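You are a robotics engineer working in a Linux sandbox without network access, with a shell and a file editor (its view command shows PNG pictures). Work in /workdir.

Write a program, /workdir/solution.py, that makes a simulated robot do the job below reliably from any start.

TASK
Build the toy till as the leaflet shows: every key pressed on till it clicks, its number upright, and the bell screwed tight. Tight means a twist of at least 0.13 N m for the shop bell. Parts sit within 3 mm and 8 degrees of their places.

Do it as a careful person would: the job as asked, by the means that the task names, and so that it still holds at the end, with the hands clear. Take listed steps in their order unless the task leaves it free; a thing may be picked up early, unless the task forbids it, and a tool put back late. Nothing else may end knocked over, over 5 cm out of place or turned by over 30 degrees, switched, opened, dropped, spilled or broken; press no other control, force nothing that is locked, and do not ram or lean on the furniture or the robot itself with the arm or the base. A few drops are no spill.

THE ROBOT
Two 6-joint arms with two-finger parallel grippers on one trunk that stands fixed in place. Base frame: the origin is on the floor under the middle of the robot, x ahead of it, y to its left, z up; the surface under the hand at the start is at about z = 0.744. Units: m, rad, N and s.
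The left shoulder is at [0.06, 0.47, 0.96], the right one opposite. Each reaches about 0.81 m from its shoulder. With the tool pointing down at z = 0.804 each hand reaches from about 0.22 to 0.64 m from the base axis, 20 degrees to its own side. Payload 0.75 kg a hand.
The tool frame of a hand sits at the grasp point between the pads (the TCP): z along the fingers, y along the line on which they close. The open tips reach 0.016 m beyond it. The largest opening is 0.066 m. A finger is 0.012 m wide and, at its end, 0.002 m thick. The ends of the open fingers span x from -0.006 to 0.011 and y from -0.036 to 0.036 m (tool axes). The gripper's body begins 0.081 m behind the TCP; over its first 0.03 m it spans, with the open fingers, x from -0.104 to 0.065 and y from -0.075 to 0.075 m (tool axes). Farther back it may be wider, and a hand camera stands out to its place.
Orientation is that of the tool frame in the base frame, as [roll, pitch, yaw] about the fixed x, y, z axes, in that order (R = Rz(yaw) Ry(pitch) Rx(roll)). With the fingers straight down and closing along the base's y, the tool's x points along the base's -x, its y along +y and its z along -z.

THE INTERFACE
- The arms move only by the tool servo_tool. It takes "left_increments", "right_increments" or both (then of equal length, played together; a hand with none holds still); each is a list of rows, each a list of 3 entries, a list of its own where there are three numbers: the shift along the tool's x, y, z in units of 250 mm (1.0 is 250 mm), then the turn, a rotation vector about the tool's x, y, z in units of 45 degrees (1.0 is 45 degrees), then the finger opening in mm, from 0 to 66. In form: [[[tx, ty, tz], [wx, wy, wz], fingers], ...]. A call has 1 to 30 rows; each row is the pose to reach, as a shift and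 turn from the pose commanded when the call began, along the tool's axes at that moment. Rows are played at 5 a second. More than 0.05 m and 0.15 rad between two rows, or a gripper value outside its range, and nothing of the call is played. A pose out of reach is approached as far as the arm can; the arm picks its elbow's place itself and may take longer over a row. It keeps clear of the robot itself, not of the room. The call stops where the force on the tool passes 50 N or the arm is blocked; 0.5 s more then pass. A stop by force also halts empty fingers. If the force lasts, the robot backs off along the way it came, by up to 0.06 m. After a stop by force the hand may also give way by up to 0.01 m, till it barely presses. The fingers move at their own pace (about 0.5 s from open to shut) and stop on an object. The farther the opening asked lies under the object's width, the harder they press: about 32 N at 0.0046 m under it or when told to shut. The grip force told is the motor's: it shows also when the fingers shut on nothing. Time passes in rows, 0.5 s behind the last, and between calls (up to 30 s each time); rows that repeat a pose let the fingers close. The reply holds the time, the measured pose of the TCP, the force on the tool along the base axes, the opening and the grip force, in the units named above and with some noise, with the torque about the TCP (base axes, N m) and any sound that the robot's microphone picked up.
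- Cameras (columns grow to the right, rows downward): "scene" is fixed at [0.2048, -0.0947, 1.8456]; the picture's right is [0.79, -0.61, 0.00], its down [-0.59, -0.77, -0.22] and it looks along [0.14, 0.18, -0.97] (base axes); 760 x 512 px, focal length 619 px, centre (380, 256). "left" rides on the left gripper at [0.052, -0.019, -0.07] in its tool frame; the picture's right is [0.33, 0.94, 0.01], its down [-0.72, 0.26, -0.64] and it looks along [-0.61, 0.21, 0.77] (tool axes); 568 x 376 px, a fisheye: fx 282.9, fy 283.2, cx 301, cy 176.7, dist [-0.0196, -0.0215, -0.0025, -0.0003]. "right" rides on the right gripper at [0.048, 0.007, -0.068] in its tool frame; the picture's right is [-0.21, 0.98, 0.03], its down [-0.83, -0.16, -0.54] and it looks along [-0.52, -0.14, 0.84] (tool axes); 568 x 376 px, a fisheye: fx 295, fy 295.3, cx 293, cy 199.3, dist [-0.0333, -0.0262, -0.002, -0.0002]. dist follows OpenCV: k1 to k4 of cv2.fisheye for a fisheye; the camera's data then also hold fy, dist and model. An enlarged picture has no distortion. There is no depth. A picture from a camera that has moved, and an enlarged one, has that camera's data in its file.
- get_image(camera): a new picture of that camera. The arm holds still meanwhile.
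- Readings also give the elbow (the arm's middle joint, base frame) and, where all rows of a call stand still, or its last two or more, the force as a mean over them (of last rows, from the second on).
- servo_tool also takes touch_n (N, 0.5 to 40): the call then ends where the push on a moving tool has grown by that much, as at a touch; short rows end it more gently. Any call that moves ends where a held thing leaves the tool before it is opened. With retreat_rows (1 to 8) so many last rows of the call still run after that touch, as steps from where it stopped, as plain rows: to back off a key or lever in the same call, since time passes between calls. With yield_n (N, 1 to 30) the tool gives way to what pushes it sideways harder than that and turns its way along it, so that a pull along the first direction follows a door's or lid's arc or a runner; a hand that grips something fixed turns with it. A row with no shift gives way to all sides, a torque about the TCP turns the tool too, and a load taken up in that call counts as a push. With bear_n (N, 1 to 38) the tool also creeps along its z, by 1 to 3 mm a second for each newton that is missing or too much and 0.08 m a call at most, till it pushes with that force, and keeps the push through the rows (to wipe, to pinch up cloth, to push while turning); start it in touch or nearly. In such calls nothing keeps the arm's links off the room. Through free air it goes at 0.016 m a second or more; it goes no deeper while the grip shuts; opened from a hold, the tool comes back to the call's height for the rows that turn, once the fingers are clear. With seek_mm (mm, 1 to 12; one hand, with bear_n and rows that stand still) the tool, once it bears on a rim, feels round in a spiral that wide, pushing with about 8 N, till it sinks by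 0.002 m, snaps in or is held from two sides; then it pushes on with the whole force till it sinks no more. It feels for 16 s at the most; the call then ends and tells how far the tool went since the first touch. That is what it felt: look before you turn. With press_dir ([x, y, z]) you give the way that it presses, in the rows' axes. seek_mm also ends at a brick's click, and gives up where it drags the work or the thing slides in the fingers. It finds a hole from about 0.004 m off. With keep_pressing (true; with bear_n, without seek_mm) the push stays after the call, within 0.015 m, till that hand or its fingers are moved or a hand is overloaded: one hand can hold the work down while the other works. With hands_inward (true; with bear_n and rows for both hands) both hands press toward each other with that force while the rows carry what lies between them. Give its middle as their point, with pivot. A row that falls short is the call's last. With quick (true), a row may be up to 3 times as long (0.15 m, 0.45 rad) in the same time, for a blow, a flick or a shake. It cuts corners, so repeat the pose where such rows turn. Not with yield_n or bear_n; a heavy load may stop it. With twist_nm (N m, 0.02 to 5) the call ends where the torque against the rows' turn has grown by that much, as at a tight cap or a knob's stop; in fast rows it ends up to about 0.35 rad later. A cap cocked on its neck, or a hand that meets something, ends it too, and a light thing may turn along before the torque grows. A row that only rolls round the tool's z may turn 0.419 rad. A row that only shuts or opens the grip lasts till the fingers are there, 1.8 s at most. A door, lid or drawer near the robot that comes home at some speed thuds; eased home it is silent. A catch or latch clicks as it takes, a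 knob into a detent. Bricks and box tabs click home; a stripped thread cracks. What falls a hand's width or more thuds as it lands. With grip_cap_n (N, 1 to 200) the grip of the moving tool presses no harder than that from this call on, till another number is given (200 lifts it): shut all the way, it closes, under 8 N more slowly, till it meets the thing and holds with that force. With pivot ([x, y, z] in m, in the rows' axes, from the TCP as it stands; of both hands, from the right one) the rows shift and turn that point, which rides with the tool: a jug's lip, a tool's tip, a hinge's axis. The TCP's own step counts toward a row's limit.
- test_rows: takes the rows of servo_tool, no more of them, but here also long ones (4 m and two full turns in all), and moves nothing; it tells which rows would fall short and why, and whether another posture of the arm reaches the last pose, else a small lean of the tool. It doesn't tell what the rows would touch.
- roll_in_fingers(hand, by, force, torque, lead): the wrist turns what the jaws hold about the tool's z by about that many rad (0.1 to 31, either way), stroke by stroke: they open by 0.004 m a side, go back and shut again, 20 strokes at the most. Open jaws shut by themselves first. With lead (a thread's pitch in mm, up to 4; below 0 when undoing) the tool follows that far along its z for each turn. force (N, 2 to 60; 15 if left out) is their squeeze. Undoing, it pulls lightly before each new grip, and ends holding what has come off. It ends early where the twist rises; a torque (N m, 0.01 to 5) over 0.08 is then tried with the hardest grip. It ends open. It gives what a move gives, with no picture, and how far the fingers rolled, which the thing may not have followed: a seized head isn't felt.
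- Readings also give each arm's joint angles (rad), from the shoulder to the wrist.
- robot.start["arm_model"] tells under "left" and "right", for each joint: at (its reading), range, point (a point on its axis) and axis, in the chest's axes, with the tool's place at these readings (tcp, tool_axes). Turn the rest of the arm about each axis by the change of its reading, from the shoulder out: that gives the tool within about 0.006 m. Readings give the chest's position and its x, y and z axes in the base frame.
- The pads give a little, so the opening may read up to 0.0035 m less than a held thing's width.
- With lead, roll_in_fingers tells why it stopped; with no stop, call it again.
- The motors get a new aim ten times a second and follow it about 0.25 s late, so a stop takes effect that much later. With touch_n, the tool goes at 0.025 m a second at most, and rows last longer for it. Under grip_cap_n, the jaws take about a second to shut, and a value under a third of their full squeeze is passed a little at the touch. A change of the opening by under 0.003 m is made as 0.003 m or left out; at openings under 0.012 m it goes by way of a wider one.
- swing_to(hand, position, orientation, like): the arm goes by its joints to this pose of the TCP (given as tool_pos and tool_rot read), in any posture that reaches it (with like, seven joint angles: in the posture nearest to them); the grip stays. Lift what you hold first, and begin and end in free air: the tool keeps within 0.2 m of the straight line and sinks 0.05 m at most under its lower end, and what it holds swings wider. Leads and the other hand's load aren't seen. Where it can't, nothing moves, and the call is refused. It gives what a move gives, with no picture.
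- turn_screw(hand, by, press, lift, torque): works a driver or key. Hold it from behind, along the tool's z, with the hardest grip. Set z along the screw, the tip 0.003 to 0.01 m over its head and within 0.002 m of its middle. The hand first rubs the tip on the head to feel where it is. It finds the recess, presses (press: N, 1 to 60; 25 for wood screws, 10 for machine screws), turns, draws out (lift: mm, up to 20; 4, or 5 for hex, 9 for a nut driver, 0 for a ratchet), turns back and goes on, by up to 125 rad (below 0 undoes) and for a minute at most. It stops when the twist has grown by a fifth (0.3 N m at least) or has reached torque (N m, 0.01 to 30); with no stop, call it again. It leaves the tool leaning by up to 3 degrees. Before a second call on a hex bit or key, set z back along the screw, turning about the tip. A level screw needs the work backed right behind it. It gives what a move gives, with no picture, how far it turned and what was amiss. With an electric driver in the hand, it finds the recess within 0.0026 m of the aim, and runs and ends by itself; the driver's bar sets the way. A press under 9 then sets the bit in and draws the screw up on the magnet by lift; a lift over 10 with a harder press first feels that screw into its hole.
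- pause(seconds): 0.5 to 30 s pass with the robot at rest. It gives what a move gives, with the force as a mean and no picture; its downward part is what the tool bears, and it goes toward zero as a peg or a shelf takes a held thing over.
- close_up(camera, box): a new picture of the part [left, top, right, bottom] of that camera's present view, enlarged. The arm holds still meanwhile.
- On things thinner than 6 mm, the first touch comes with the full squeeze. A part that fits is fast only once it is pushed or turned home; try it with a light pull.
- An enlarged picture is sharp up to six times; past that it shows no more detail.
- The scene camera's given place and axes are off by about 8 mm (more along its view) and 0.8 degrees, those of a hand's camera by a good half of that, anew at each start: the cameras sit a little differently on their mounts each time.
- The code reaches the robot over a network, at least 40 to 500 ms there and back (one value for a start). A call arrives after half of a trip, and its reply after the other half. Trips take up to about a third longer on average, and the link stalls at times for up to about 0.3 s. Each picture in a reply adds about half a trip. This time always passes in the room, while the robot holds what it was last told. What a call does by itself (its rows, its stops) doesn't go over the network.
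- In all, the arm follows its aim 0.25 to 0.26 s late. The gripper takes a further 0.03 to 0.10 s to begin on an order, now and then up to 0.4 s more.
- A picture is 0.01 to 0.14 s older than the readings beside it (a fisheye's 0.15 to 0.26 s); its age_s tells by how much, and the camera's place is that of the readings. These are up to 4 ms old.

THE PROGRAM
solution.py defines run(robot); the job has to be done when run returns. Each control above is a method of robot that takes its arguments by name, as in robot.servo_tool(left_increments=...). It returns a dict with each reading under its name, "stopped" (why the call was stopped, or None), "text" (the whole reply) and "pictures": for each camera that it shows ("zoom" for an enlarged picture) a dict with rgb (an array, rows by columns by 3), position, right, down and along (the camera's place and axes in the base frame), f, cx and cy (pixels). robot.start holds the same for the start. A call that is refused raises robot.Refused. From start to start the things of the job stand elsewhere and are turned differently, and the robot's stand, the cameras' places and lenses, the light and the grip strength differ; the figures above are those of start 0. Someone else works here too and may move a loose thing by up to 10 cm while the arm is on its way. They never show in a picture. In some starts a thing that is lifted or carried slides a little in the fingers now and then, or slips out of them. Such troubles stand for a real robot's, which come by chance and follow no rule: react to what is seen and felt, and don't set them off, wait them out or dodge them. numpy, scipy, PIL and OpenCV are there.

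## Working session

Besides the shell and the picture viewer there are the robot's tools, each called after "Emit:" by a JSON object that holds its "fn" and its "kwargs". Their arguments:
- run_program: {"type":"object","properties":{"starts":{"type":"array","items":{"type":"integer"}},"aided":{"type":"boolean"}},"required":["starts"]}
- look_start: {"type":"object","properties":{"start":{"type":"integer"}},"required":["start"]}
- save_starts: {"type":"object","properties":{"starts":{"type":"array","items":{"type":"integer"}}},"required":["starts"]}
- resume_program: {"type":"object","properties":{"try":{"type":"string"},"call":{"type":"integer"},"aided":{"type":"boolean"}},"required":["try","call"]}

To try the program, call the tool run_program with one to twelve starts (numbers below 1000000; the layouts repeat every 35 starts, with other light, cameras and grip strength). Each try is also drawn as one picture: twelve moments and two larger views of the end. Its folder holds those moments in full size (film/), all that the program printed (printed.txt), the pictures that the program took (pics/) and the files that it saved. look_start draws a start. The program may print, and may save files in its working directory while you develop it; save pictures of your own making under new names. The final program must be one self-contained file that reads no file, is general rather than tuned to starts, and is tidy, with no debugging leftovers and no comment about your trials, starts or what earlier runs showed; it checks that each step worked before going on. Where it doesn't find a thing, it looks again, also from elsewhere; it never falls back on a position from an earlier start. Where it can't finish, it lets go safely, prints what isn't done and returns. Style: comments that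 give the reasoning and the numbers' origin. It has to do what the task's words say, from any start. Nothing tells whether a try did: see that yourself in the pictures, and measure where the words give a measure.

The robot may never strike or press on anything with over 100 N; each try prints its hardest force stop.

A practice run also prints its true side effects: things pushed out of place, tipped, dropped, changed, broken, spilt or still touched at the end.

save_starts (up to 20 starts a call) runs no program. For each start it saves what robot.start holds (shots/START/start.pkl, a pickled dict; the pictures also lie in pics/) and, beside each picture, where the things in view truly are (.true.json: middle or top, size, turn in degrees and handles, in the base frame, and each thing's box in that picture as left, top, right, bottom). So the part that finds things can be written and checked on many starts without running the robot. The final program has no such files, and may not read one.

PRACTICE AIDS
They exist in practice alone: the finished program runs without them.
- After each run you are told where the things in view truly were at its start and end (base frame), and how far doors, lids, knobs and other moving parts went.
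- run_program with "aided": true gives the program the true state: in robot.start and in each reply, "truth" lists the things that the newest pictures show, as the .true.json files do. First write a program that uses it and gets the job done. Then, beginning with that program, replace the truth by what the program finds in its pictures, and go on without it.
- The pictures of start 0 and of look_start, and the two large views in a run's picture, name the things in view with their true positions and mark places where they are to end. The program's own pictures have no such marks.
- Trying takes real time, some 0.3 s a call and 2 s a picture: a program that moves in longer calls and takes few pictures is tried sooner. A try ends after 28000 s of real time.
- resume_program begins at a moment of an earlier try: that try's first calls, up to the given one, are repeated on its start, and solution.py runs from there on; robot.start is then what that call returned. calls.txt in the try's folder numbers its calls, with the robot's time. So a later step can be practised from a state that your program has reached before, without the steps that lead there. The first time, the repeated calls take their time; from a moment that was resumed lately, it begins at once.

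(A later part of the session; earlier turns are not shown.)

```bash
cd /workdir && cat src/f_find.py; cat runs/086_start714/printed.txt; cat dev/common.py dev/raw.py
```

```text
# ---------------------------------------------------------------- finding things

def on_level(pic, pixels, z):
    """Where the pixels' rays meet the level z."""
    rays = pic.rays(np.asarray(pixels, float)) @ pic.pose[:3, :3].T
    return pic.pose[:3, 3] + rays * (z - pic.pose[2, 3]) / np.minimum(rays[..., 2:], -0.05)


def blobs(mask, least):
    """Outlines of the mask's patches of at least so many pixels, largest first."""
    found = cv2.findContours(mask.astype(np.uint8), cv2.RETR_EXTERNAL, cv2.CHAIN_APPROX_SIMPLE)[0]
    return sorted((c[:, 0] for c in found if cv2.contourArea(c) >= least), key=cv2.contourArea, reverse=True)


def find_till(pic, table, solids=TILL):
    """Looks for the till anywhere in a picture: tries each large red patch, turned each of four ways.

    It is tried at several levels: a camera that is 6 degrees off, and a till a tenth larger or smaller, each shift it by 3 to 4 cm.
    """
    best, patches = Fit(None), blobs(pic.log[..., 0] - pic.log[..., 1] > 0.65, 1500)[:2]
    for level, patch in itertools.product(table + 0.035 * np.array([0, 1, -1, 2, -2]), patches):
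        middle, sides, angle = cv2.minAreaRect(on_level(pic, patch, level + 0.04)[:, :2].astype(np.float32))
        if best.share > 0.8 or not 0.1 < min(sides) < 0.3:
            continue
        for quarter in range(4):
            T = inv(pic.pose) @ pose([*middle, level], Rz((angle + 90 * quarter) * DEG))
            for reach, slack in ((0.04, 3 * MM), (0.015, MM), (0.004, 0.4 * MM)):
                fit = fit_shape(pic, solids, T, belief([0.03] * 3 + [0.07, 0.07, 0.2]), reach, pic.fingers, slack)
                T = fit.T
            best = max(best, fit, key=lambda f: f.share)
    return best


SURE = 0.75                                          # a sighting that scores this needs no second one
LIKELY = 0.6                                         # one that scores this is the part, though its marks may be out of sight
GREY, RED, BLUE, GREEN, YELLOW, TAN = range(6)
# What each colour may look like: in some light, brass and copper can't be told from wood.
TINTS = {"grey": [GREY], "chrome": [GREY], "blue": [BLUE], "green": [GREEN], "yellow": [YELLOW],
         "wood": [YELLOW, TAN], "brown": [YELLOW, TAN]}


def tints_of(pic, logs):
    """Sorts log colours into tints. The picture's grey things, which are mostly table, trim the white balance."""
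    tint = lit_tints(pic.log)
    greys = tint[norm(tint) < 0.2]
    r, g, b = np.moveaxis(logs - (np.median(greys, 0) if len(greys) > 200 else 0), -1, 0)
    return np.select([(r - g > 0.72) & (g - b < 0.3), (b - r > 0.35) & (b - g > 0.12), (g - r > 0.25) & (g > b),
                      (g - b > 0.55) & (g - b > 1.8 * (r - g)), (r - g > 0.32) | (r - b > 0.25)], [RED, BLUE, GREEN, YELLOW, TAN], GREY)


class Overview:
    """A wide picture, shrunk to about 1.2 mm a pixel and sorted into bare table and patches of colour."""

    def __init__(self, pic, table):
        self.pic, self.table = pic, table
        distance = apply(inv(pic.pose), on_level(pic, pic.size / 2, table))[2]
        self.step = max(1, round(1.2 * MM * pic.f / distance))
        self.per_m = pic.f / distance / self.step
        log = pic.blurred(0.7 * self.step)[::self.step, ::self.step]
        self.tints = tints_of(pic, log)
        ground = on_level(pic, np.indices(log.shape[:2])[::-1].transpose(1, 2, 0) * self.step, table)
        light = log.mean(2)
        slope = np.hypot(*np.gradient(light))
        self.hidden = self.covered(pic.fingers, 3)
        # The table is the smooth grey that hangs together over a hand's breadth at least. The leaflet's
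        # paper is lighter by 0.2 or more, and the robot's own plate darker by 0.6.
        smooth = (self.tints == GREY) & (slope < 0.02) & ~self.hidden
        count, labels = cv2.connectedComponents(cv2.erode(smooth.astype(np.uint8), np.ones((3, 3))), connectivity=4)
        areas = np.bincount(labels.ravel(), minlength=count)
        shades = np.bincount(labels.ravel(), light.ravel(), count) / np.maximum(areas, 1)
        central = smooth & (np.abs(ground[..., 0] - 0.45) < 0.19) & (np.abs(ground[..., 1]) < 0.55)
        usual = np.median(light[central if central.sum() > 200 else ~self.hidden])
        wide = (areas > (0.05 * self.per_m) ** 2) & (shades < usual + 0.15) & (shades > usual - 0.5) & (np.arange(count) > 0)
        self.bare = cv2.dilate(wide[labels].astype(np.uint8), np.ones((3, 3))) > 0
        self.plain = self.bare | smooth & (light < usual)          # that, and the table in deep shade
        # White parts are grey too, but their tops are lighter than what lies round them.
        self.light = light - cv2.medianBlur(np.uint8(np.clip(100 * (light - 3.1), 0, 255)), 61) / 100 > 3.1 + 0.12
        self.stuff = ((self.tints == TAN) | (self.tints == GREY) & (light > usual + 0.1)) & ~self.bare & ~self.hidden

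    def shows(self, mask, points):
        """Which of the room's points fall on the mask."""
        px = self.pic.pixels(apply(inv(self.pic.pose), points))
        index = np.clip(np.rint(px / self.step), 0, np.array(mask.shape[::-1]) - 1).astype(int)
        return mask[index[:, 1], index[:, 0]] & self.pic.inside(px)

    def covered(self, bodies, margin):
        """The pixels that bodies in the camera's frame cover."""
        mask = np.zeros(self.tints.shape, np.uint8)
        for solids, T in bodies:
            for solid in solids:
                px = np.clip(self.pic.pixels(apply(T, solid.points)) / self.step, -3e4, 3e4)
                cv2.fillConvexPoly(mask, cv2.convexHull(px.round().astype(np.int32)), 1)
        return cv2.dilate(mask, np.ones((2 * margin + 1,) * 2)) > 0

    def patches(self, colour, known):
        """The patches of a colour that lie on the table and that no known body explains: (pixel, length in m)."""
        explained = self.covered(known, 2)
        mask = np.isin(self.tints, TINTS[colour]) & ~self.bare & ~self.hidden & ~explained
        if colour == "grey":
            mask = cv2.morphologyEx(np.uint8(mask & self.light), cv2.MORPH_CLOSE, np.ones((5, 5)))
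        width = 2
        if colour == "chrome":                       # a mirror has any tint and lightness: all that is sure is its size
            mask, width = ~self.bare & ~self.hidden & ~explained & (self.tints != TAN), round(0.024 * self.per_m)
            mask = cv2.morphologyEx(np.uint8(mask), cv2.MORPH_CLOSE, np.ones((7, 7)))
        mask = cv2.morphologyEx(np.uint8(mask), cv2.MORPH_OPEN, cv2.getStructuringElement(cv2.MORPH_ELLIPSE, (width, width)))
        for blob in blobs(mask, (5 * MM * self.per_m) ** 2):
            middle, sides, _ = cv2.minAreaRect(blob)
            around = middle + circle(max(sides) / 2 + 0.025 * self.per_m, 0)[None, :, :2]
            pixel = np.array(middle) * self.step
            point = on_level(self.pic, pixel, self.table + 0.015)
            if sample(np.float32(self.plain | explained), around).mean() > 0.2 and in_reach(point):
                yield pixel, max(sides) * self.step * apply(inv(self.pic.pose), point)[2] / self.pic.f

    def unexplained(self, known):
        """Pixels, 2 cm apart, on anything at all that has table beside it and that no known body explains."""
        pitch = round(0.02 * self.per_m)
        other = cv2.blur(np.float32(~self.plain & ~self.hidden & ~self.covered(known, 3)), (pitch, pitch)) > 0.3
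        beside = cv2.blur(np.float32(self.plain), (3 * pitch, 3 * pitch)) > 0.15
        pixels = np.argwhere((other & beside)[::pitch, ::pitch])[:, ::-1] * pitch * self.step
        return [pixel for pixel in pixels if in_reach(on_level(self.pic, pixel, self.table + 0.015))]


def in_reach(point):
    """Within 0.81 m of a shoulder, and ahead of the robot's own plate."""
    return point[0] > 0.15 and np.hypot(point[0] - 0.06, abs(point[1]) - 0.47) < 0.81


def settle(pic, solids, T, others, reach, leaning=False):
    """Fits a shape that is at rest near pose T. Gives its pose and the share of its outline found.

    The cameras' tilt is good to 0.01 rad, and their height is better known than a small outline tells it;
    only a shape that may be leaning on something is given more freedom.
    """
    radius = max(norm(solid.points[:, :2]).max() for solid in solids)
    height, tilt = (3 * MM, 0.12) if leaning else (0.015 * radius, 0.01)
    for slack in (0.8 * MM if reach > 2 * MM else 0.3 * MM, 0.3 * MM):
        spread = max(reach, 3 * MM)
        prior = belief([spread, spread, height, tilt, tilt, min(spread / radius, 0.2)], T)
        fit = fit_shape(pic, solids, inv(pic.pose) @ T, prior, reach, others, slack)
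        T, reach = pic.pose @ fit.T, 1.5 * MM
    return T, fit.share


def settle_lying(pic, part, T, others, reach, leaning=False):
    """settle, for a part that, unless it is leaning, can only have slid and turned on what it lies on."""
    F, share = settle(pic, part.shape_at(T), T, others, reach, leaning)
    R = Rz(yaw_of(F @ inv(T))) @ T[:3, :3]
    middle = on_level(pic, pic.pixels(apply(inv(pic.pose) @ F, part.middle)), apply(T, part.middle)[2])
    return F if leaning else pose(middle - R @ part.middle, R), share


def locate(pic, part, pixel, reach, level, rests, others, leaning, count=3):
    """The best fit of a part that lies on a level, in any of these ways, about this pixel; so many of the guesses are fitted.

    The guesses are 15 degrees apart. A fit draws a part's ends in from 5 mm off, so a long part gets a second set between them.
    """
    back = inv(pic.pose)

    def guesses(first_yaw):
        for rest, period in rests:
            for yaw in np.arange(first_yaw, period - 1e-3, 15 * DEG):
                T = pose([0, 0, level], Rz(yaw)) @ rest
                middle = apply(T, part.middle)
                T = shifted(T, on_level(pic, pixel, middle[2]) - middle)
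                per_m = pic.f / (back @ T)[2, 3]
                points, normals, owners = outline(pic, (part.solids, back @ T), others, max(3, part.radius * per_m / 10))
                if len(points) >= 12:
                    looks = np.array([LOOKS[part.solids[k].look] for k in owners])
                    shift, _, score = best_shift(pic, pic.pixels(apply(back @ T, points)), normals, looks,
                                                 max(reach, min(0.6 * part.radius, 0.03)) * per_m)
                    yield score, shifted(T, on_level(pic, pixel + shift, middle[2]) - on_level(pic, pixel, middle[2]))

    fits = [settle_lying(pic, part, T, others, 0.15 * part.radius, leaning)
            for first_yaw in [0] + [7.5 * DEG] * int(part.radius > 0.04) for _, T in sorted(guesses(first_yaw), key=lambda g: -g[0])[:count]]
    return max(fits, key=lambda f: f[1], default=(None, 0))


def seen_on(pic, T, points, normal, others):
    """Log colours of points on a face of the body at T, and which of them the camera sees."""
    seen = apply(inv(pic.pose) @ T, points)
    facing = unit(pic.pose[:3, 3] - apply(T, points)) @ (T[:3, :3] @ normal) > 0.17
    clear = first_hits(seen / seen[:, 2:], others)[0] > seen[:, 2] - MM
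    return sample(pic.log, pic.pixels(seen)[None])[0], facing & clear & pic.inside(pic.pixels(seen), 2)


def sign_match(pic, part, T, others):
    """How well the key's top at pose T shows its sign (1 is perfect, below 0 another sign); None where it can't be seen."""
    grid = (np.indices((42, 42))[::-1].reshape(2, -1).T - 20.5) / 2
    logs, visible = seen_on(pic, T, np.c_[grid, np.full(len(grid), 7.5)] * MM * part.scale, Z, others)
    if visible[np.abs(grid).max(1) < 8].mean() < 0.9:
        return None
    # Signs are light on blue and green, else dark. What is wider than the socket (21 px are 10.5 mm) is a shadow, and is divided out.
    sense = 1 if part.colour in ("blue", "green") else -1
    ink = sense * np.exp(sense * cv2.morphologyEx(sense * logs[:, 0].reshape(42, 42), cv2.MORPH_TOPHAT, np.ones((21, 21))))
    if ink[6:-6, 6:-6].std() < 0.08 * abs(ink.mean()):
        return 0.0

    def match(name, quarters=0):
        return cv2.matchTemplate(cv2.GaussianBlur(np.rot90(ink, quarters), (0, 0), 0.7), SIGNS[name], cv2.TM_CCOEFF_NORMED).max()

    rivals = [match(name, k) for row in KEY_ROWS if part.name in row for name in row for k in range(4)]
    if match("socket") > max(rivals, default=1):
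        return 0.0
    return match(part.name) if match(part.name) >= max(rivals, default=0) else -max(rivals, default=0)


def screen_match(pic, part, T, others):
    """How well the display at pose T shows a screen in front, none behind, and a hole below, none on top."""
    def face(points, normal):
        logs, visible = seen_on(pic, T, np.array(points) * MM * part.scale, normal, others)
        return logs[visible] if visible.mean() > 0.4 else None

    tests = []
    for side in (-1, 1):
        logs = face([(x, 12 * side, z) for z in (-6, 1, 8) for x in range(-28, 29, 4)], side * Y)
        if logs is not None:
            tests.append((np.median(logs[:, 2] - logs[:, 0]) < 0.25) == (side < 0))
        middle, beside = (face([(x, y, 20 * side) for x in (-d, d) for y in (-3, 3)], side * Z) for d in (3, 18))
        if middle is not None and beside is not None:
            tests.append((middle.mean() < beside.mean() - 0.2) == (side < 0))
    return 0.0 if not all(tests) else 1.0 if len(tests) == 2 else None


def knob_match(pic, part, T, others):
    """Whether the drawer at pose T shows its blue knob in front, and none behind; None where neither end can be seen."""
    ends = apply(inv(pic.pose) @ T, np.array([(0, -70, 25), (0, 70, 25)]) * MM * part.scale)
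    visible = first_hits(ends / ends[:, 2:], [(part.solids[:1], inv(pic.pose) @ T)] + others)[0] > ends[:, 2]
    visible &= pic.inside(pic.pixels(ends), 2)
    blue = tints_of(pic, sample(pic.blurred(3), pic.pixels(ends)[None])[0]) == BLUE
    return float(np.all((blue == [True, False])[visible])) if visible.any() else None


def inside_of(pic, part, T, others):
    """The visible pixels of a grid over the inner part of a body's picture, and their share of that grid."""
    body = inv(pic.pose) @ T
    solids = part.solids[:2 if part.name == "bell" else 1]
    px = pic.pixels(apply(body, np.vstack([solid.points for solid in solids])))
    grid = px.min(0) + np.ptp(px, axis=0) * np.indices((24, 24)).reshape(2, -1).T / 23
    grid = grid[first_hits(pic.rays(grid), [(solids, body)])[1] >= 0]
    grid = grid.mean(0) + 0.85 * (grid - grid.mean(0))
    which = first_hits(pic.rays(grid), [(solids, body)] + others)[1]
    visible = (which < len(solids)) & pic.inside(grid, 2)
    return grid[None, visible], visible.mean()


def speckled(pic, pixels):
    """Whether there is no smooth place among the pixels. On the floor's speckles, any outline finds edges."""
    grain = cv2.blur(np.abs(pic.blurred(1.5) - pic.blurred(3))[..., 1], (11, 11))
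    return np.percentile(sample(grain, pixels), 15) > 0.006


def judge(pic, part, T, share, others, expected=False):
    """Is the thing whose outline fits at T this part? Gives a score (0: no; up to 0.65: which way round isn't seen) and its pose."""
    pixels, in_view = inside_of(pic, part, T, others) if share > 0.6 else (None, 0)
    if in_view < 0.45:
        return 0.0, T
    logs = sample(pic.log, pixels)[0]
    coloured = np.isin(tints_of(pic, logs), TINTS[part.colour]).mean()
    mottle = np.ptp(np.percentile(logs[:, 1], [4, 96]))
    note("judge", part.name, T, share, in_view, coloured, mottle)
    # Chrome mirrors the lamps and the dark robot; the post and the roll are plain. Glare and shade can
    # spoil both signs, so where the part is expected, a good outline is enough.
    alike = coloured > 0.4 and {"bell": mottle > 0.6, "post": mottle < 0.85, "roll": mottle < 0.85}.get(part.name, True)
    if not (alike or expected and share > 0.8):
        return 0.0, T
    # Without marks, it takes nearly all of the outline to be sure. Before a known thing of the same colour, little of it counts.
    counted, whole = (len(outline(pic, (part.solids, inv(pic.pose) @ T), bodies, 4)[0]) for bodies in (others, []))
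    by_outline = min(in_view, 1.15 * counted / max(whole, 1)) * share ** 3
    by_outline *= share > 0.75 or expected and part.colour != "chrome"           # a bell that lies quite otherwise still fits to that share
    by_outline *= not (part.colour in ("grey", "brown") and speckled(pic, pixels))
    if len(part.lookalikes) == 1:
        return by_outline, T
    # Of the turns with the same outline, take one whose marks are seen, else one that has them out of sight;
    # of equals, the first, which is T itself.
    marks = {"drawer": knob_match, "display": screen_match}.get(part.name, sign_match)
    matches = [marks(pic, part, T @ S, others) for S in part.lookalikes]
    best = int(np.argmax([(0.7 if match is None else match) - 1e-3 * k for k, match in enumerate(matches)]))
    if matches[best] is None:
        return 0.65 * by_outline * (min(match or 0 for match in matches) > -0.75), T @ part.lookalikes[best]
    return share * min(1, in_view + 0.25) * matches[best] * (matches[best] > 0.7), T @ part.lookalikes[best]


def identify(pic, point, length, level, candidates, others, fallen, leaning):
    """Which of the candidate parts lies about this point? Gives judge's verdict and the part."""
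    pixel, fits, verdicts = pic.pixels(apply(inv(pic.pose), point)), {}, []
    for part in candidates:
        if part.radius not in fits:                  # keys of one colour share a fit
            count = None if part.colour == "chrome" else 3           # a mirror is so full of edges that no guess can be ruled out
            fits[part.radius] = locate(pic, part, pixel, abs(length / 2 - part.radius), level,
                                       part.rests if fallen else part.rests[:1], others, leaning, count)
        score, T = judge(pic, part, *fits[part.radius], others)
        verdicts.append((score * (fallen or score > 0 and T[2, 2] > 0.9), T, part))
    return max(verdicts, key=lambda v: v[0])


def coins_in_rack(pic, parts, T, others):
    """The coins seen in the slots of the rack at pose T, as (coin, score, pose). The slots are 47.5 mm apart.

    Against the rack's own wood, in whatever light, silver is bluer, and copper is redder than brass is. An empty slot is only darker.
    """
    def place(name, x):
        return T @ pose(np.array([x, 0, SLOTS[name][1] / 2 + 4]) * MM * rack.scale)

    rack, steps = parts["rack"], {}
    wood, visible = seen_on(pic, T, np.array([(x, y, 13) for x in (-70, -24, 24, 70) for y in (-15, 15)]) * MM * rack.scale, Z, others)
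    others = others + [(rack.solids, inv(pic.pose) @ T)]
    for x in (-47.5, 0, 47.5):
        pixels, in_view = inside_of(pic, parts["brown"], place("brown", x), others)
        if in_view > 0.6 and visible.sum() > 3:
            steps[x] = np.median(sample(pic.log, pixels)[0], 0) - np.median(wood[visible], 0)
    names, redness = {}, {}
    for x, (r, g, b) in steps.items():
        red = r - g - 0.15 * (g - b)
        if b - r > 0.18:
            names[x] = "silver"
        elif r - b > 0.12 and (red > 0.16 or r + 2 * (r - b) > -0.2):
            redness[x] = red
    names.update({x: "brown" if red > (np.mean([*redness.values()]) if len(redness) == 2 else 0.14) else "gold" for x, red in redness.items()})
    for x, name in names.items():
        fit = fit_shape(pic, parts[name].solids, inv(pic.pose) @ place(name, x),
                        belief([2 * MM, 0.7 * MM, 0.5 * MM, 0.05, 0.001, 0.02]), 2 * MM, others, 0.3 * MM)
        note("coin", name, steps[x], fit.share)
        if fit.share > 0.6:
            yield parts[name], fit.share, pic.pose @ fit.T
the till could not be carried to its site
bell: tightened with 0.20 N m
the key 5 is not seen in its seat
the key 5 is not to be found
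the key 5 is not to be found
the key 5 is not to be found
the key 5 is not to be found
the key 5 is not to be found
Stopped: the key 5 is not to be found. Not done: key 5, key 6, key 1, key 2, key 3, key 0, key total, brown coin, silver coin, gold coin, roll, post, display
import sys,time,glob; sys.path.insert(0,'/workdir/dev')
from ld import *
for f in sorted(glob.glob('/workdir/src/[a-y]_*.py'))+['/workdir/dev/ba.py']: exec(compile(open(f).read(),f,'exec'))
np.set_printoptions(precision=1,suppress=True,linewidth=200)
def fing(ch,gap): return [(FINGERS[s],inv(ch.mount)@pose([0,s*gap/2,0])) for s in(1,-1)]
def calpic(p,CH):
    h=p['cam']; c=CH[h]; q=c.ik_many(toolT(p['last'],h)[None])[0][0]
    pic=Picture(p,c.fk(q+c.offsets)@c.mount); pic.others=fing(c,p['last'][h+'_finger_gap']); return pic
exec(open('/workdir/dev/ortho.py').read())
def note(*a): pass
def stream(path):
    out=[]
    with open(path,'rb') as f:
        while True:
            try: out.append(pickle.load(f))
            except EOFError: return out
def looks(run,lo=0,hi=10**9):
    out=[]
    for d in stream(f'/workdir/runs/{run}/looks.pkl'):
        if not lo<=d['n']<=hi: continue
        rgb=cv2.imdecode(d['png'],1) if d['file'] is None else np.ascontiguousarray(cv2.imread(f"/workdir/runs/{run}/pics/{d['file']}")[...,::-1])
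        p=Picture(dict(rgb=rgb,f=d['f'],cx=d['centre'][0]+.5,cy=d['centre'][1]+.5),d['pose'],[(FINGERS[s],inv(d['mount'])@pose([0,s*d['gap']/2,0])) for s in(1,-1)])
        p.n,p.hand,p.q,p.gap,p.mount=d['n'],d['hand'],d['q'],d['gap'],d['mount']; out.append(p)
    return out
def start_of(run):
    st,d=pickle.load(open(sorted(glob.glob(f'/workdir/runs/{run}/cp/*.pkl'),key=lambda f:int(f.split('/')[-1][:-4]))[0],'rb'))
    for p in st['pictures'].values(): p['rgb']=np.zeros(p['shape'],np.uint8)
    return st,d[1]
import json
NAMES={'till body':'till','cash insert':'drawer','display post':'post','price display':'display','paper roll':'roll','gold play coin':'gold','silver play coin':'silver','brown play coin':'brown',**{f'number {w} key':str(i) for i,w in enumerate('zero one two three four five six seven eight nine'.split())}}
def truth(s,till):
    T={NAMES[t['name']]:pose([*t['centre'][:2],t['foot_top_z'][0]],Rz(t['yaw']*DEG)) for t in json.load(open(glob.glob(f'/workdir/shots/{s}/pics/*scene.true.json')[0]))['things']}
    return {k:till@inv(T['till'])@v for k,v in T.items()}
class D(dict): __getattr__=dict.get
def adjust(make,par,O,free=None,its=9,reach=.008):
    """O: [pic,guess,scale,others,prior]"""
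    for it in range(its):
        sl=(1.0 if it<its/3 else 0.5 if it<its*2/3 else 0.25)*MM; F=[]
        for pic,g,s,oth,pr in O:
            f=fit_shape(pic,[x.resized(s) for x in make(D(par))],g,pr,reach,oth,sl); f.guess,f.prior=g,pr; F.append(f)
        par,sd,r=bundle(lambda p:make(D(p)),par,free or list(par),[(o[0],f,o[2]) for o,f in zip(O,F) if f.share>.4],sig=0.7,slack=sl)
    print(round(r,2),' '.join(f'{k}={par[k]:.2f}({sd[k]:.2f})' for k in sd),np.round([f.share*100 for f in F]).astype(int))
    return par,F
_t=open('/workdir/dev/devtail.py').read(); _pk=pickle; _ST={}
exec(_t[_t.index('def _fmt'):_t.index('def note')]+_t[_t.index('def restore'):_t.index('_run=run')])
def cell_at(run,n=None,cls=None):
    class R: start={}
    fs=sorted(glob.glob(f'/workdir/runs/{run}/cp/*.pkl'),key=lambda f:int(f.split('/')[-1][:-4]))
    return restore(cls or globals().get('Builder') or globals().get('Handler') or globals().get('Planner') or Cell,R(),fs[n or 0] if not n or n<20 else f'/workdir/runs/{run}/cp/{n}.pkl')
def mapimg(c):
    im=np.zeros(GRID+(3,),np.uint8); im[c.floor]=(90,90,90); im[c.clutter>c.table+MM]=(150,100,40)
    h=c.heights(); im[h>c.table+MM]=(60,120,220)
    if getattr(c,'site',None) is not None: cv2.polylines(im,[cv2.convexHull(np.int32(np.stack(cells_of(c.footprint(c.site))[::-1],-1)))],True,(255,255,0))
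    im=np.ascontiguousarray(im[::-1,::-1])
    for p in c.parts.values():
        if p.pose is not None: i,j=cells_of(p.pose[:3,3]); cv2.putText(im,p.name[:3],(int(GRID[1]-j-3),int(GRID[0]-i+3)),0,0.35,(255,255,255))
    return im[60:430,130:770]
def rawpic(run,n):
    j=json.load(open(f'/workdir/runs/{run}/pics/{n:03d}_zoom.json')); j['rgb']=np.ascontiguousarray(cv2.imread(f'/workdir/runs/{run}/pics/{n:03d}_zoom.png')[...,::-1])
    R=np.c_[j['right'],j['down'],j['along']]; u,s,v=np.linalg.svd(R)
    return Picture(j,pose(j['position'],u@v))
# usage: raw.py 051_223 cols size n... -> /tmp/a.png
import sys,glob,cv2,numpy as np,json,os
d='/workdir/runs/'+sys.argv[1].replace('_','_start'); cols,S=int(sys.argv[2]),int(sys.argv[3]); ims=[]
for a in sys.argv[4:]:
    for n in range(int(a.split('-')[0]),int(a.split('-')[-1])+1):
        f=f'{d}/pics/{n:03d}_zoom.png'
        if not os.path.exists(f): continue
        im=cv2.imread(f)[::-1,::-1]; j=json.load(open(f[:-3]+'json')); s=S/max(im.shape[:2]); im=cv2.resize(im,None,fx=s,fy=s,interpolation=cv2.INTER_AREA)
        c=np.zeros((S,S,3),np.uint8); c[:im.shape[0],:im.shape[1]]=im
        cv2.putText(c,f"{n} "+' '.join('%.2f'%v for v in j['position']),(3,14),0,0.45,(0,255,255),1); ims.append(c)
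while len(ims)%cols: ims.append(ims[0]*0)
cv2.imwrite('/tmp/a.png',np.vstack([np.hstack(ims[i:i+cols]) for i in range(0,len(ims),cols)]))
```

```bash
cd /workdir && cat src/i_hand.py; sed -n 680,760p runs/086_start714/calls.txt | cut -c1-200
```

```text
# ---------------------------------------------------------------- taking and setting down

HOVER = 0.05                                         # over a grasp; the post's top is 36 mm over the fingertips
CARRY = 0.045                                        # a part is carried this high, which clears all others but the post
WEIGHTS = {"till": 5.0, "drawer": 1.5}               # N, by the arm's sag under them; the other parts weigh next to nothing


class Handler(Planner):
    """Takes parts up and sets them down, looking before and after."""

    def see_again(self, arm, part):
        """Looks whether a part still lies as it did, within a few mm, and notes how it lies now."""
        was, rack = part.pose, self.parts["rack"]
        if part.on is rack:
            pic = arm.look(apply(rack.pose, rack.points * [1.2, 1.8, 3]))
            others = self.hiding(pic, [rack] + [coin for coin in self.pieces if coin.on is rack])
            T, share = settle_lying(pic, rack, rack.pose, others, 8 * MM)
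            if share > 0.6:
                self.put(rack, T)
            score, T = next(((s, P) for coin, s, P in coins_in_rack(pic, self.parts, T, others) if coin is part), (0, None))
        else:
            pic = arm.look_at(apply(was, part.middle), part.radius + 0.02)
            others = self.hiding(pic, [part])
            # Where a side is as bright as the table, the outline may settle beside the part; then nearer guesses are tried.
            score, T = -1, None
            for x, y, reach in np.array([(0, 0, 8), (0, 0, 1), (2, 0, 1), (-2, 0, 1), (0, 2, 1), (0, -2, 1)]) * MM:
                if score < SURE:
                    fit = settle_lying(pic, part, shifted(was, [x, y, 0]), others, reach, self.astray(part))
                    score, T = max((score, T), judge(pic, part, *fit, others, True), key=lambda verdict: verdict[0])
        note("see_again", part.name, score, T if T is None else step_to(was, T) * 1e3)
        if score == 0:
            self.find(part, was[:3, 3])
            track = np.vstack([apply(P, 1.2 * part.points) for P in (was, part.pose)])      # it may have shoved others on its way
            for other in self.pieces:
                if other is not part and other.on is None and other.pose is not None and overlap(track, apply(other.pose, other.points)):
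                    self.find(other, other.pose[:3, 3])
            return False
        part.pose, part.score = T, max(score, part.score)
        return np.all(np.abs(step_to(was, T)) < [6 * MM] * 3 + [0.15] * 3)

    def check_on(self, part):
        arm = self.nearest_arm(part.pose[:3, 3])
        if self.view_from(arm, part.pose[:3, 3], 0.24):
            self.see_again(arm, part)

    def see_till(self, arm, reach=8 * MM):
        """Measures the till from where the hand is."""
        till = self.till
        pic = arm.look(apply(till.pose, TILL[0].points * self.scale * 1.15))
        others = self.hiding(pic, [till, *self.seated]) + self.in_hand(arm)
        solids, level = self.built(pic), levelled(till.pose, till.pose[2, 3])
        T, share = settle(pic, solids, level, others, reach)
        if share < 0.75:
            T, share = max((T, share), settle(pic, solids, level, others, 0.025), key=lambda f: f[1])
        note("see_till", share, step_to(till.pose, T) * 1e3)
        if share < (0.5 if norm((T - level)[:3, 3]) < 3 * MM else 0.6):
            raise Trouble("the till is not seen where it was")
        self.put(till, T)

    @staticmethod
    def in_hand(arm):
        return [(arm.part.solids, inv(arm.chain.mount) @ arm.held)] if arm.part else []

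    def see_held(self, arm):
        """Measures how the part sits in the fingers, and tells whether it was seen there.

        It is taken to slide, and to swivel only if nothing else fits: given that freedom, an outline settles on a bevel's inner edges.
        It can't lean toward a flat pad. One view tells that lean only to a degree, which would be enough to jam the drawer.
        """
        part, mount = arm.part, arm.chain.mount
        if not arm.holding:
            raise Trouble(f"the {part} has slipped out of the fingers")
        if part.name == "bell":                      # it mirrors the fingers, and shows no outline between them
            return False
        pic = arm.look(apply(arm.tool @ arm.held, part.middle + (part.points - part.middle) * (1 + 0.012 / part.radius)))
        ray = unit((apply(arm.held, part.middle) - mount[:3, 3]) * [1, 0, 1])
        others = pic.fingers + [(self.till.solids, inv(pic.pose) @ self.till.pose)] * (part.name == "drawer")

        def fitted(reach, depth, swivel=0, solids=part.solids):
            held = pose(FINGERTIP / 2 + depth * ray, Ry(swivel * DEG)) @ pose(-FINGERTIP / 2) @ arm.held
            prior = belief([4 * MM, 0.2 * MM, 2 * MM, 0.0003, 0.1 if swivel else 0.003, 0.005], held)
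            rough = fit_shape(pic, solids, inv(mount) @ held, prior, reach, others, reach / 14)
            fit = fit_shape(pic, solids, rough.T, prior, MM, others, 0.2 * MM)
            return Fit(fit.T, fit.share / (0.8 if part.name == "drawer" else 1))         # a fifth of its rims don't stand out, yellow on yellow

        best = fitted(4 * MM, 0)
        # Where a key's side mirrors the ground, its groove passes for its lower edge and it seems too far off. Its cap alone then fits.
        if best.share < 0.9 and part.name in STEMS:
            cap = Solid(part.colour, np.maximum(part.points / MM, [-np.inf, -np.inf, GROOVE * part.scale]))
            rival = fitted(4 * MM, 0, solids=[cap])
            best = rival if rival.share > best.share + 0.05 and rival.T[2, 3] < best.T[2, 3] + MM else best
        if best.share < 0.85:                        # it may have slid farther; that has to fit clearly better
            rival = max(fitted(3 * MM, -3 * MM), fitted(3 * MM, 3 * MM), fitted(9 * MM, 0), key=lambda f: f.share)
            best = rival if rival.share > max(best.share + 0.12, 0.8) else best
        if best.share < 0.7:
            rival = max((fitted(6 * MM, 0, swivel) for swivel in (-25, -10, 10, 25)), key=lambda f: f.share)
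            best = rival if rival.share > 0.92 else best
        note("see_held", part.name, best.share, arm.gap * 1e3, best.share and step_to(np.eye(4), mount @ best.T @ inv(arm.held)) * 1e3)
        if best.share > np.interp(norm((mount @ best.T - arm.held)[:3, 3]), [2 * MM, 12 * MM], [0.55, 0.85]):     # a long slide needs good proof
            arm.held = mount @ best.T
        return best.share > 0.7

    @staticmethod
    def steer(arm, T, within, way=Z, tries=3):
        """Trims the tool till the fingertips are near where T has them, and tells how near; along way, a third counts.

        Each order lands about 1 mm off at random, so this is a matter of trying again.
        """
        for k in range(tries + 1):
            miss = apply(T, FINGERTIP) - apply(arm.tool, FINGERTIP)
            off = norm(miss - 2 / 3 * (miss @ way) * way)
            if off < within or k == tries:
                note("steer", k, miss * 1e3)
                return off
            arm.trim(T)

    def take(self, arm, part, width, tool, squarely=True):
        """From the hover over a part: down, with the fingers as wide as its neighbours allow, and grip.

        The pads give up to 3.5 mm. A wider gap than the part means that it is askew, which will do on the way to a stopover.
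        """
        ways = width + 2 * LEEWAY * np.array([2.4, 2, 1.5, 1])
        free = self.crowding(arm, np.array([tool] * 3), ways[:3] + 4 * MM, self.obstacles(part)[:1]) == 0
        arm.grip(ways[np.argmax([*free, True])])
        part.tried.append(tool)
        arm.check(arm.line(raised(tool, 0.5 * MM), 0.08))
        if self.steer(arm, tool, 2 * MM, tool[:3, 1]) > 6 * MM:
            raise Trouble(f"the fingers don't get down beside the {part}")
        arm.check(arm.grip(0, 2))
        note("grip", part.name, arm.gap * 1e3, width * 1e3, arm.reply[arm.hand + "_grip_force"])
        if not -min(4.5 * MM, 0.7 * width) < arm.gap - width < (2.5 if squarely else 6) * MM:
            raise Trouble(f"the fingers shut to {arm.gap / MM:.1f} mm on the {part}")
        part.tried.pop()
        grasps = (part.twins[:, None] @ part.grasps).reshape(-1, 4, 4)
        found = inv(part.pose) @ arm.tool
        grasp = grasps[np.argmin(np.sum((grasps - found) ** 2 * [1, 1, 1, 1e3], (1, 2)))]
        arm.part, arm.held = part, inv(nudge(grasp, step_to(grasp, found) * [1, 0, 1, 0, 1, 0]))
        arm.span, arm.origin, arm.load = arm.gap, part.pose, WEIGHTS.get(part.name, 0.0)
        part.pose = part.on = None

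    def let_go(self, arm, T, leeway=LEEWAY):
        """Opens the fingers a little, with the part at rest at pose T, and draws the hand up.

        A light part can cling to a pad. Shutting the fingers over it tells; then it is pressed down and let go again.
        """
        part, tool, arm.load = arm.part, arm.tool, 0.0
        for rider in self.seated if part is self.till else ():
            rider.pose = T @ rider.place
        for _ in range(3):
            arm.grip(arm.span + 2 * leeway + MM, 2)
            part.pose, arm.part = T, None
            arm.rise(HOVER, 0.1)
            arm.grip(0)
            if arm.gap < 2 * MM:
                return arm.check(arm.grip(OPEN))
            part.pose, arm.part = None, part
            arm.check(arm.line(raised(tool, -2 * MM), 0.04, learn=False))
        part.on = None
        raise Trouble(f"the {part} clings to the fingers")

    def tool_for(self, arm, T, seating=False):
        """The tool's pose that has the held part at pose T, or at a twin of it."""
        cost, tools = self.holds(arm, arm.part, T[None], self.obstacles(arm.part, 10.0), seating,
                                 (inv(arm.held)[None], np.array([arm.gap])))
        if np.isinf(cost[0, 0]):
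            raise Trouble(f"the {arm.part} has turned in the fingers")
        return tools[0, 0]

    def set_down(self, arm, T):
        """Lays the held part at pose T, unless the camera sees or the hand feels that something has been put there."""
        part = arm.part
        self.travel(arm, raised(self.tool_for(arm, T), CARRY))
        self.see_held(arm)
        ground = np.vstack([np.r_[T[:2, 3], self.table] + circle(share * (part.radius + 0.012), 0) for share in (0.3, 0.7, 1)])
        view = Overview(arm.look_at(ground.mean(0), part.radius + 0.06), self.table)
        coloured = (view.tints != GREY) & ~view.covered(self.hiding(view.pic, ()) + self.in_hand(arm), 4)
        note("set_down", view.shows(coloured, ground).mean())
        if T is arm.origin or view.shows(coloured, ground).mean() < 0.08:
            arm.load = 0.0                           # the table is to bear it
            arm.line(self.tool_for(arm, T), 0.05, learn=False)
            note("down", (arm.tool @ arm.held - T)[:3, 3] * 1e3)
            if T is arm.origin or (arm.tool @ arm.held - T)[2, 3] < 7 * MM:
                return self.let_go(arm, T)
        self.floor = stamp(np.uint8(self.floor), ground, 0) > 0
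        raise Trouble(f"something lies where the {part} was to be set down")

    def put_aside(self, arm):
        """Lays the held part on free table: back where it lay; else upright if the hand can; else as it hangs in the fingers."""
        part, grasp = arm.part, (inv(arm.held)[None], np.array([arm.gap]))
        obstacles = self.obstacles(part, 10.0)
        vacant = self.heights()[cells_of(apply(arm.origin, edge_points(part.solids[:1])))].max() < self.table + 5 * MM
        for R in [None] * bool(vacant and part.name not in SLOTS) + [part.rests[0][0][:3, :3], (arm.tool @ arm.held)[:3, :3]]:
            poses = arm.origin[None] if R is None else self.lying(part, R)
            cost = self.holds(arm, part, poses, obstacles, grasps=grasp)[0][:, 0] if len(poses) else [np.inf]
            if np.min(cost) < 10:
                return self.set_down(arm, arm.origin if R is None else poses[np.argmin(cost)])
        self.set_down(arm, arm.origin)

    def shove(self, part, arm, tool, shift):
        """Pushes a part into the open, and finds where it has got to."""
        note("shove", part.name, arm.hand, tool, shift * 1e3)
        arm.opening = 0.0
        self.travel(arm, raised(tool, HOVER))
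        arm.check(arm.line(tool, 0.05))
        self.steer(arm, tool, 1.5 * MM, unit(shift))
        arm.check(arm.line(shifted(tool, shift), 0.03, learn=False))
        arm.rise(HOVER)
        self.find(part, part.pose[:3, 3] + shift)

    def fetch(self, part, park=False):
        """Gets the part into a hand that can seat it; or, to park it, onto free table.

        A part that has not moved, yet doesn't show from two sides close by, is taken as it was measured from farther off.
        """
        unseen = 0
        for _ in range(8):
            try:
                arm, width, tool, stopover = self.plan(part, park)
            except Trouble:
                shove = self.best_shove(part)
                if shove is None:
                    raise
                self.shove(part, *shove)
                continue
            was, arm.opening = part.pose, OPEN
            self.travel(arm, raised(tool, HOVER))
            if unseen > 1 or self.see_again(arm, part):
                self.take(arm, part, width, part.pose @ inv(was) @ tool, stopover is None)
                arm.rise(CARRY)
                self.see_held(arm)
                if stopover is not None:
                    self.set_down(arm, stopover)
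                if stopover is None or park:
                    return arm
                unseen = 0
            elif norm((part.pose - was)[:3, 3]) < 6 * MM:
                part.tried.append(tool)
                unseen += 1
        raise Trouble(f"the {part} could not be taken")

    def in_the_way(self, part):
        """Whether a part lies on the till's site; or on its way there, unless it can't be moved and the till must go over it."""
        points = apply(part.pose, part.points)
        return overlap(self.footprint(self.site, 0.01, part), points) or overlap(self.swept(), points) and self.movable(part)

    def clear_site(self):
        """Parks what lies on the till's site or close behind it; then makes sure that nothing near it has been moved onto it meanwhile."""
        def to_park(part):
            return self.in_the_way(part) or part not in parked and self.shielded(part, self.site[None])[0] and self.movable(part)

        parked = []
        for _ in range(3):
            for part in filter(to_park, sorted(self.loose, key=lambda p: -p.pose[1, 3])):
                self.fetch(part, park=True)
                parked.append(part)
            for part in sorted(self.loose, key=lambda p: p.pose[1, 3]):
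                if overlap(self.footprint(self.site, 0.1), apply(part.pose, part.points)):
                    self.check_on(part)
            if not any(map(to_park, self.loose)):
                return
        raise Trouble("the till's site can't be cleared")

    def routes_to(self, site):
        """The till's poses on the way to a site, straight or bowed to a side. It turns late, when it is clear of its neighbours."""
        start = self.till.pose
        shift, angle = (site - start)[:3, 3], yaw_of(site @ inv(start))
        for bow in (0, 0.02, -0.02, 0.04, -0.04, 0.06, -0.06):
            yield np.array([pose(start[:3, 3] + s * shift + bow * np.sin(np.pi * s) * Y, Rz(s * s * angle) @ start[:3, :3])
                            for s in np.linspace(0, 1, 13)])

    def carries(self, arm, route, obstacles):
        """For each grasp, the costs of carrying the till from the start of a route to each of its poses, and from each to its end."""
        till = self.till
        tips = till.grasps[:, :3, 3] + till.grasps[:, :3, :3] @ FINGERTIP
        cost, tools = self.holds(arm, till, route, obstacles)
        cost += 30 * norm(tips[:, :2] * (1 - np.abs(till.grasps[:, :2, 1])))             # off its middle, it would swivel between the pads
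        # A stretched arm barely lifts the till. Leaning the tool brings the wrist, 0.2 m behind it, nearer the shoulder.
        cost += (np.maximum(norm(tools[..., :2, 3] - 0.2 * tools[..., :2, 2] - arm.chain.shoulder[:2]) - 0.48, 0) / 0.04) ** 2
        for part in self.seated:                     # a stem that bears its key is no longer free
            cost[:, norm(tips[:, :2] - part.place[:2, 3]) < 0.012] = np.inf
        some = np.isfinite(cost).any(0)
        own = [(cv2.dilate(self.heights(self.loose), disc(2 * MM)), np.inf)]              # a leaning hand may meet the till itself
        cost[:, some] += self.crowding(arm, till.pose @ till.grasps[some], till.widths[some] + 4 * LEEWAY, own)
        angles = arm.chain.ik_many((route[:, None] @ till.grasps).reshape(-1, 4, 4))[0].reshape(*cost.shape, 6)
        breaks = np.cumsum(np.isinf(cost) | (np.abs(np.diff(angles, axis=0, prepend=angles[:1])).max(2) > 0.7), 0)
        return np.where(breaks == 0, cost[0] + cost, np.inf), np.where(breaks == breaks[-1], cost + cost[-1], np.inf)

    def till_move(self, sites, prices):
        """Settles on one of these sites and on the route there, on which the till may be set down once for a fresh grasp.

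        Gives the first leg: the arm, its grasp's number, and the till's poses.
        """
        till, obstacles, arms, least = self.till, self.obstacles(self.till), list(self.arms.values()), np.inf
        fixed = np.maximum(self.heights([till, *self.seated, *filter(self.movable, self.loose)]), self.clutter) > self.table + MM
        no_room = fixed | ~self.floor
        ground = np.vstack([share * edge_points(till.solids[:1]) for share in np.linspace(0.2, 1.1, 7)])
        for site, price in zip(sites, prices):
            if price >= least:
                break
            route = min(self.routes_to(site), key=lambda poses: sum(fixed[cells_of(apply(T, ground))].sum() for T in poses[2:]))
            there, onward = np.stack([self.carries(arm, route, obstacles) for arm in arms], 1)
            stops = [np.inf if no_room[cells_of(apply(T, ground))].any() else 2 * REGRASP for T in route[1:-1]]
            totals = price + there + np.r_[np.inf, stops + onward.min((0, 2))[1:-1], 0][:, None]
            if totals.min() < least:
                a, stop, k = np.unravel_index(totals.argmin(), totals.shape)
                least, self.site, self.route = totals.min(), site, route
        if np.isinf(least):                          # another site is chosen; but once building has begun, it goes on where the till stands
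            self.site, self.route = till.pose if self.seated else None, [till.pose]
            raise Trouble("no hand can carry the till")
        note("till_move", least, arms[a].hand, till.grasps[k], self.site, stop)
        return arms[a], k, self.route[:stop + 1]

    def carry_till(self, arm, k, route):
        """Carries the till along a route by a key's stem."""
        till = self.till
        grasp, arm.opening = till.grasps[k], OPEN
        self.travel(arm, raised(till.pose @ grasp, HOVER))
        self.see_till(arm)
        # It is carried low, in case it slips, and lifted higher only if it has to pass over something.
        passed = np.any([stamp(np.zeros(GRID, np.uint8), apply(T, 1.03 * till.points), 1) for T in route[1:]], 0)
        lift = np.clip(np.maximum(self.heights([till, *self.seated]), self.clutter)[passed].max() - self.table + 0.025, 0.035, 0.085)
        way = [arm.near(raised(T @ grasp, min(lift, 0.03 + 0.015 * n))) for n, T in enumerate(route)]
        self.take(arm, till, till.widths[k], till.pose @ grasp)
        # So loaded, the joints' friction alone can read as enough force for a stop; then the way is taken up again.
        for _ in range(4):
            if not arm.follow([way[:1], way], 0.05) or not arm.holding:
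                break
            way = way[np.argmin(norm(way - arm.angles)):]
        arm.load = 0.0
        if not arm.holding or norm((arm.tool - route[-1] @ grasp)[:2, 3]) > 0.03:
            raise Trouble("the till could not be carried to its site")
        arm.check(arm.line(route[-1] @ grasp, 0.04, learn=False))
        self.let_go(arm, route[-1])
        self.see_till(arm, 0.02)

    @property
    def strayed(self):
        """How far the till is off its site, as a share of what the choice of the site allows for."""
        step = step_to(self.site, self.till.pose)
        return max(norm(step[:2]) / STRAY, abs(step[5]) / STRAY_TURN)

    def bring_till(self):
        """Clears a site that both hands reach, and brings the till there."""
        if self.site is None:
            self.till_move(*self.sites())
        for _ in range(3):
            leg = self.till_move([self.site], [0])
            self.clear_site()
            checkpoint(self, "parked")
            self.carry_till(*leg)
            if self.strayed < 0.7:
                self.route = [self.till.pose]
                return
        raise Trouble("the till has not come to its site")

    def recover(self):
        """After a trouble: empties the hands, draws them up, and finds out anew where the things near them are."""
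        spot = self.arms[self.busy].tool[:3, 3]
        for arm in sorted(self.arms.values(), key=lambda a: a.hand != self.busy):
            if arm.part is self.till:
                T, arm.load = levelled(arm.tool @ arm.held, self.table), 0.0
                if arm.holding:
                    arm.follow([[arm.near(T @ inv(arm.held))]], 0.04, False)
                self.let_go(arm, T)
            elif arm.holding:
                arm.part.tried.append(arm.tool)
                self.withdraw(arm)
                self.see_held(arm)
                self.put_aside(arm)
            elif arm.hand == self.busy:
                arm.part, arm.load = None, 0.0
                arm.grip(max(arm.opening, arm.gap + LEEWAY))
                arm.rise(HOVER * (arm.tool[2, 3] < self.table + 0.2))
        self.find_till_again()
        for part in self.pieces:
            if part.pose is None or part.on is None and part.score < LIKELY:
                self.find(part, spot)
            elif part.on is None and norm((part.pose[:3, 3] - spot)[:2]) < part.radius + 0.13:
                self.check_on(part)

    def withdraw(self, arm):
        """Draws the held part out of its seat, if it is in it."""
        x, y, z = (inv(self.seat_of(arm.part)) @ arm.tool @ arm.held)[:3, 3]
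        if arm.part.name == "drawer" and abs(x) < 0.02 and y > -0.07 and z < 0.01:
            arm.check(arm.line(shifted(arm.tool, (-0.075 - y) * self.till.pose[:3, 1]), 0.04, learn=False))
        arm.rise(0.03)
680 1196.8 s close_up
681 1198.9 s servo_tool
682 1200.8 s servo_tool
683 1202.9 s servo_tool
684 1203.4 s close_up
685 1204.1 s close_up
686 1206.4 s servo_tool
687 1206.9 s close_up
688 1208.8 s servo_tool
689 1210.3 s servo_tool
690 1211.8 s servo_tool
691 1213.4 s servo_tool
692 1217.2 s servo_tool
693 1220.5 s servo_tool
694 1223.9 s servo_tool
695 1227.3 s servo_tool
696 1230.7 s servo_tool
697 1231.1 s close_up
698 1232.9 s servo_tool
699 1235.0 s servo_tool
700 1236.3 s servo_tool
701 1237.8 s servo_tool
702 1238.3 s close_up
703 1239.1 s close_up
704 1241.6 s servo_tool
705 1244.2 s servo_tool
706 1244.6 s close_up
707 1245.4 s close_up
708 1249.2 s servo_tool
709 1249.7 s close_up
710 1250.5 s close_up
711 1252.9 s servo_tool
712 1256.2 s servo_tool
713 1256.6 s close_up
714 1257.4 s close_up
715 1260.1 s servo_tool
716 1263.9 s servo_tool
717 1264.3 s close_up
718 1265.1 s close_up
719 1266.4 s servo_tool
720 1268.8 s servo_tool
721 1271.4 s servo_tool
722 1274.2 s servo_tool
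723 1274.7 s close_up
724 1277.6 s servo_tool
725 1278.0 s close_up
726 1290.1 s close_up
727 1291.0 s close_up
728 1293.4 s servo_tool
729 1295.9 s servo_tool
730 1296.5 s close_up
731 1304.4 s servo_tool
732 1307.7 s servo_tool
733 1308.1 s close_up
734 1316.6 s close_up
735 1317.4 s close_up
736 1320.1 s servo_tool
737 1322.4 s servo_tool
738 1324.9 s servo_tool
739 1325.3 s close_up
740 1331.6 s close_up
741 1335.6 s servo_tool
742 1336.0 s close_up
743 1357.1 s close_up
744 1360.6 s servo_tool
745 1361.0 s close_up
746 1361.7 s close_up
747 1367.2 s close_up
748 1368.0 s close_up
749 1370.5 s servo_tool
750 1373.2 s servo_tool
751 1375.4 s servo_tool
752 1378.0 s servo_tool
753 1378.4 s close_up
754 1391.0 s close_up
755 1391.7 s close_up
756 1394.9 s servo_tool
757 1395.3 s close_up
758 1403.0 s close_up
759 1403.8 s close_up
760 1404.6 s close_up
```

```bash
cd /workdir && python3 dev/raw.py 086_714 5 380 753-772 && ls runs/086_start714/ runs/086_start714/pics | head -12; ls runs/086_start714/pics | wc -l; cat runs/086_start714/pics/758_zoom.json
```

```text
runs/086_start714/:
calls.txt
film
film.png
pics
printed.txt
solution.py

runs/086_start714/pics:
000_left.json
000_left.png
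000_right.json
1100
{"position": [0.435, 0.0345, 0.8972], "right": [0.4934, -0.8694, 0.0248], "down": [-0.7979, -0.4411, 0.4109], "along": [-0.3463, -0.2224, -0.9114], "f": 1187.0, "cx": 121.2, "cy": 402.8, "age_s": 0.195}
```

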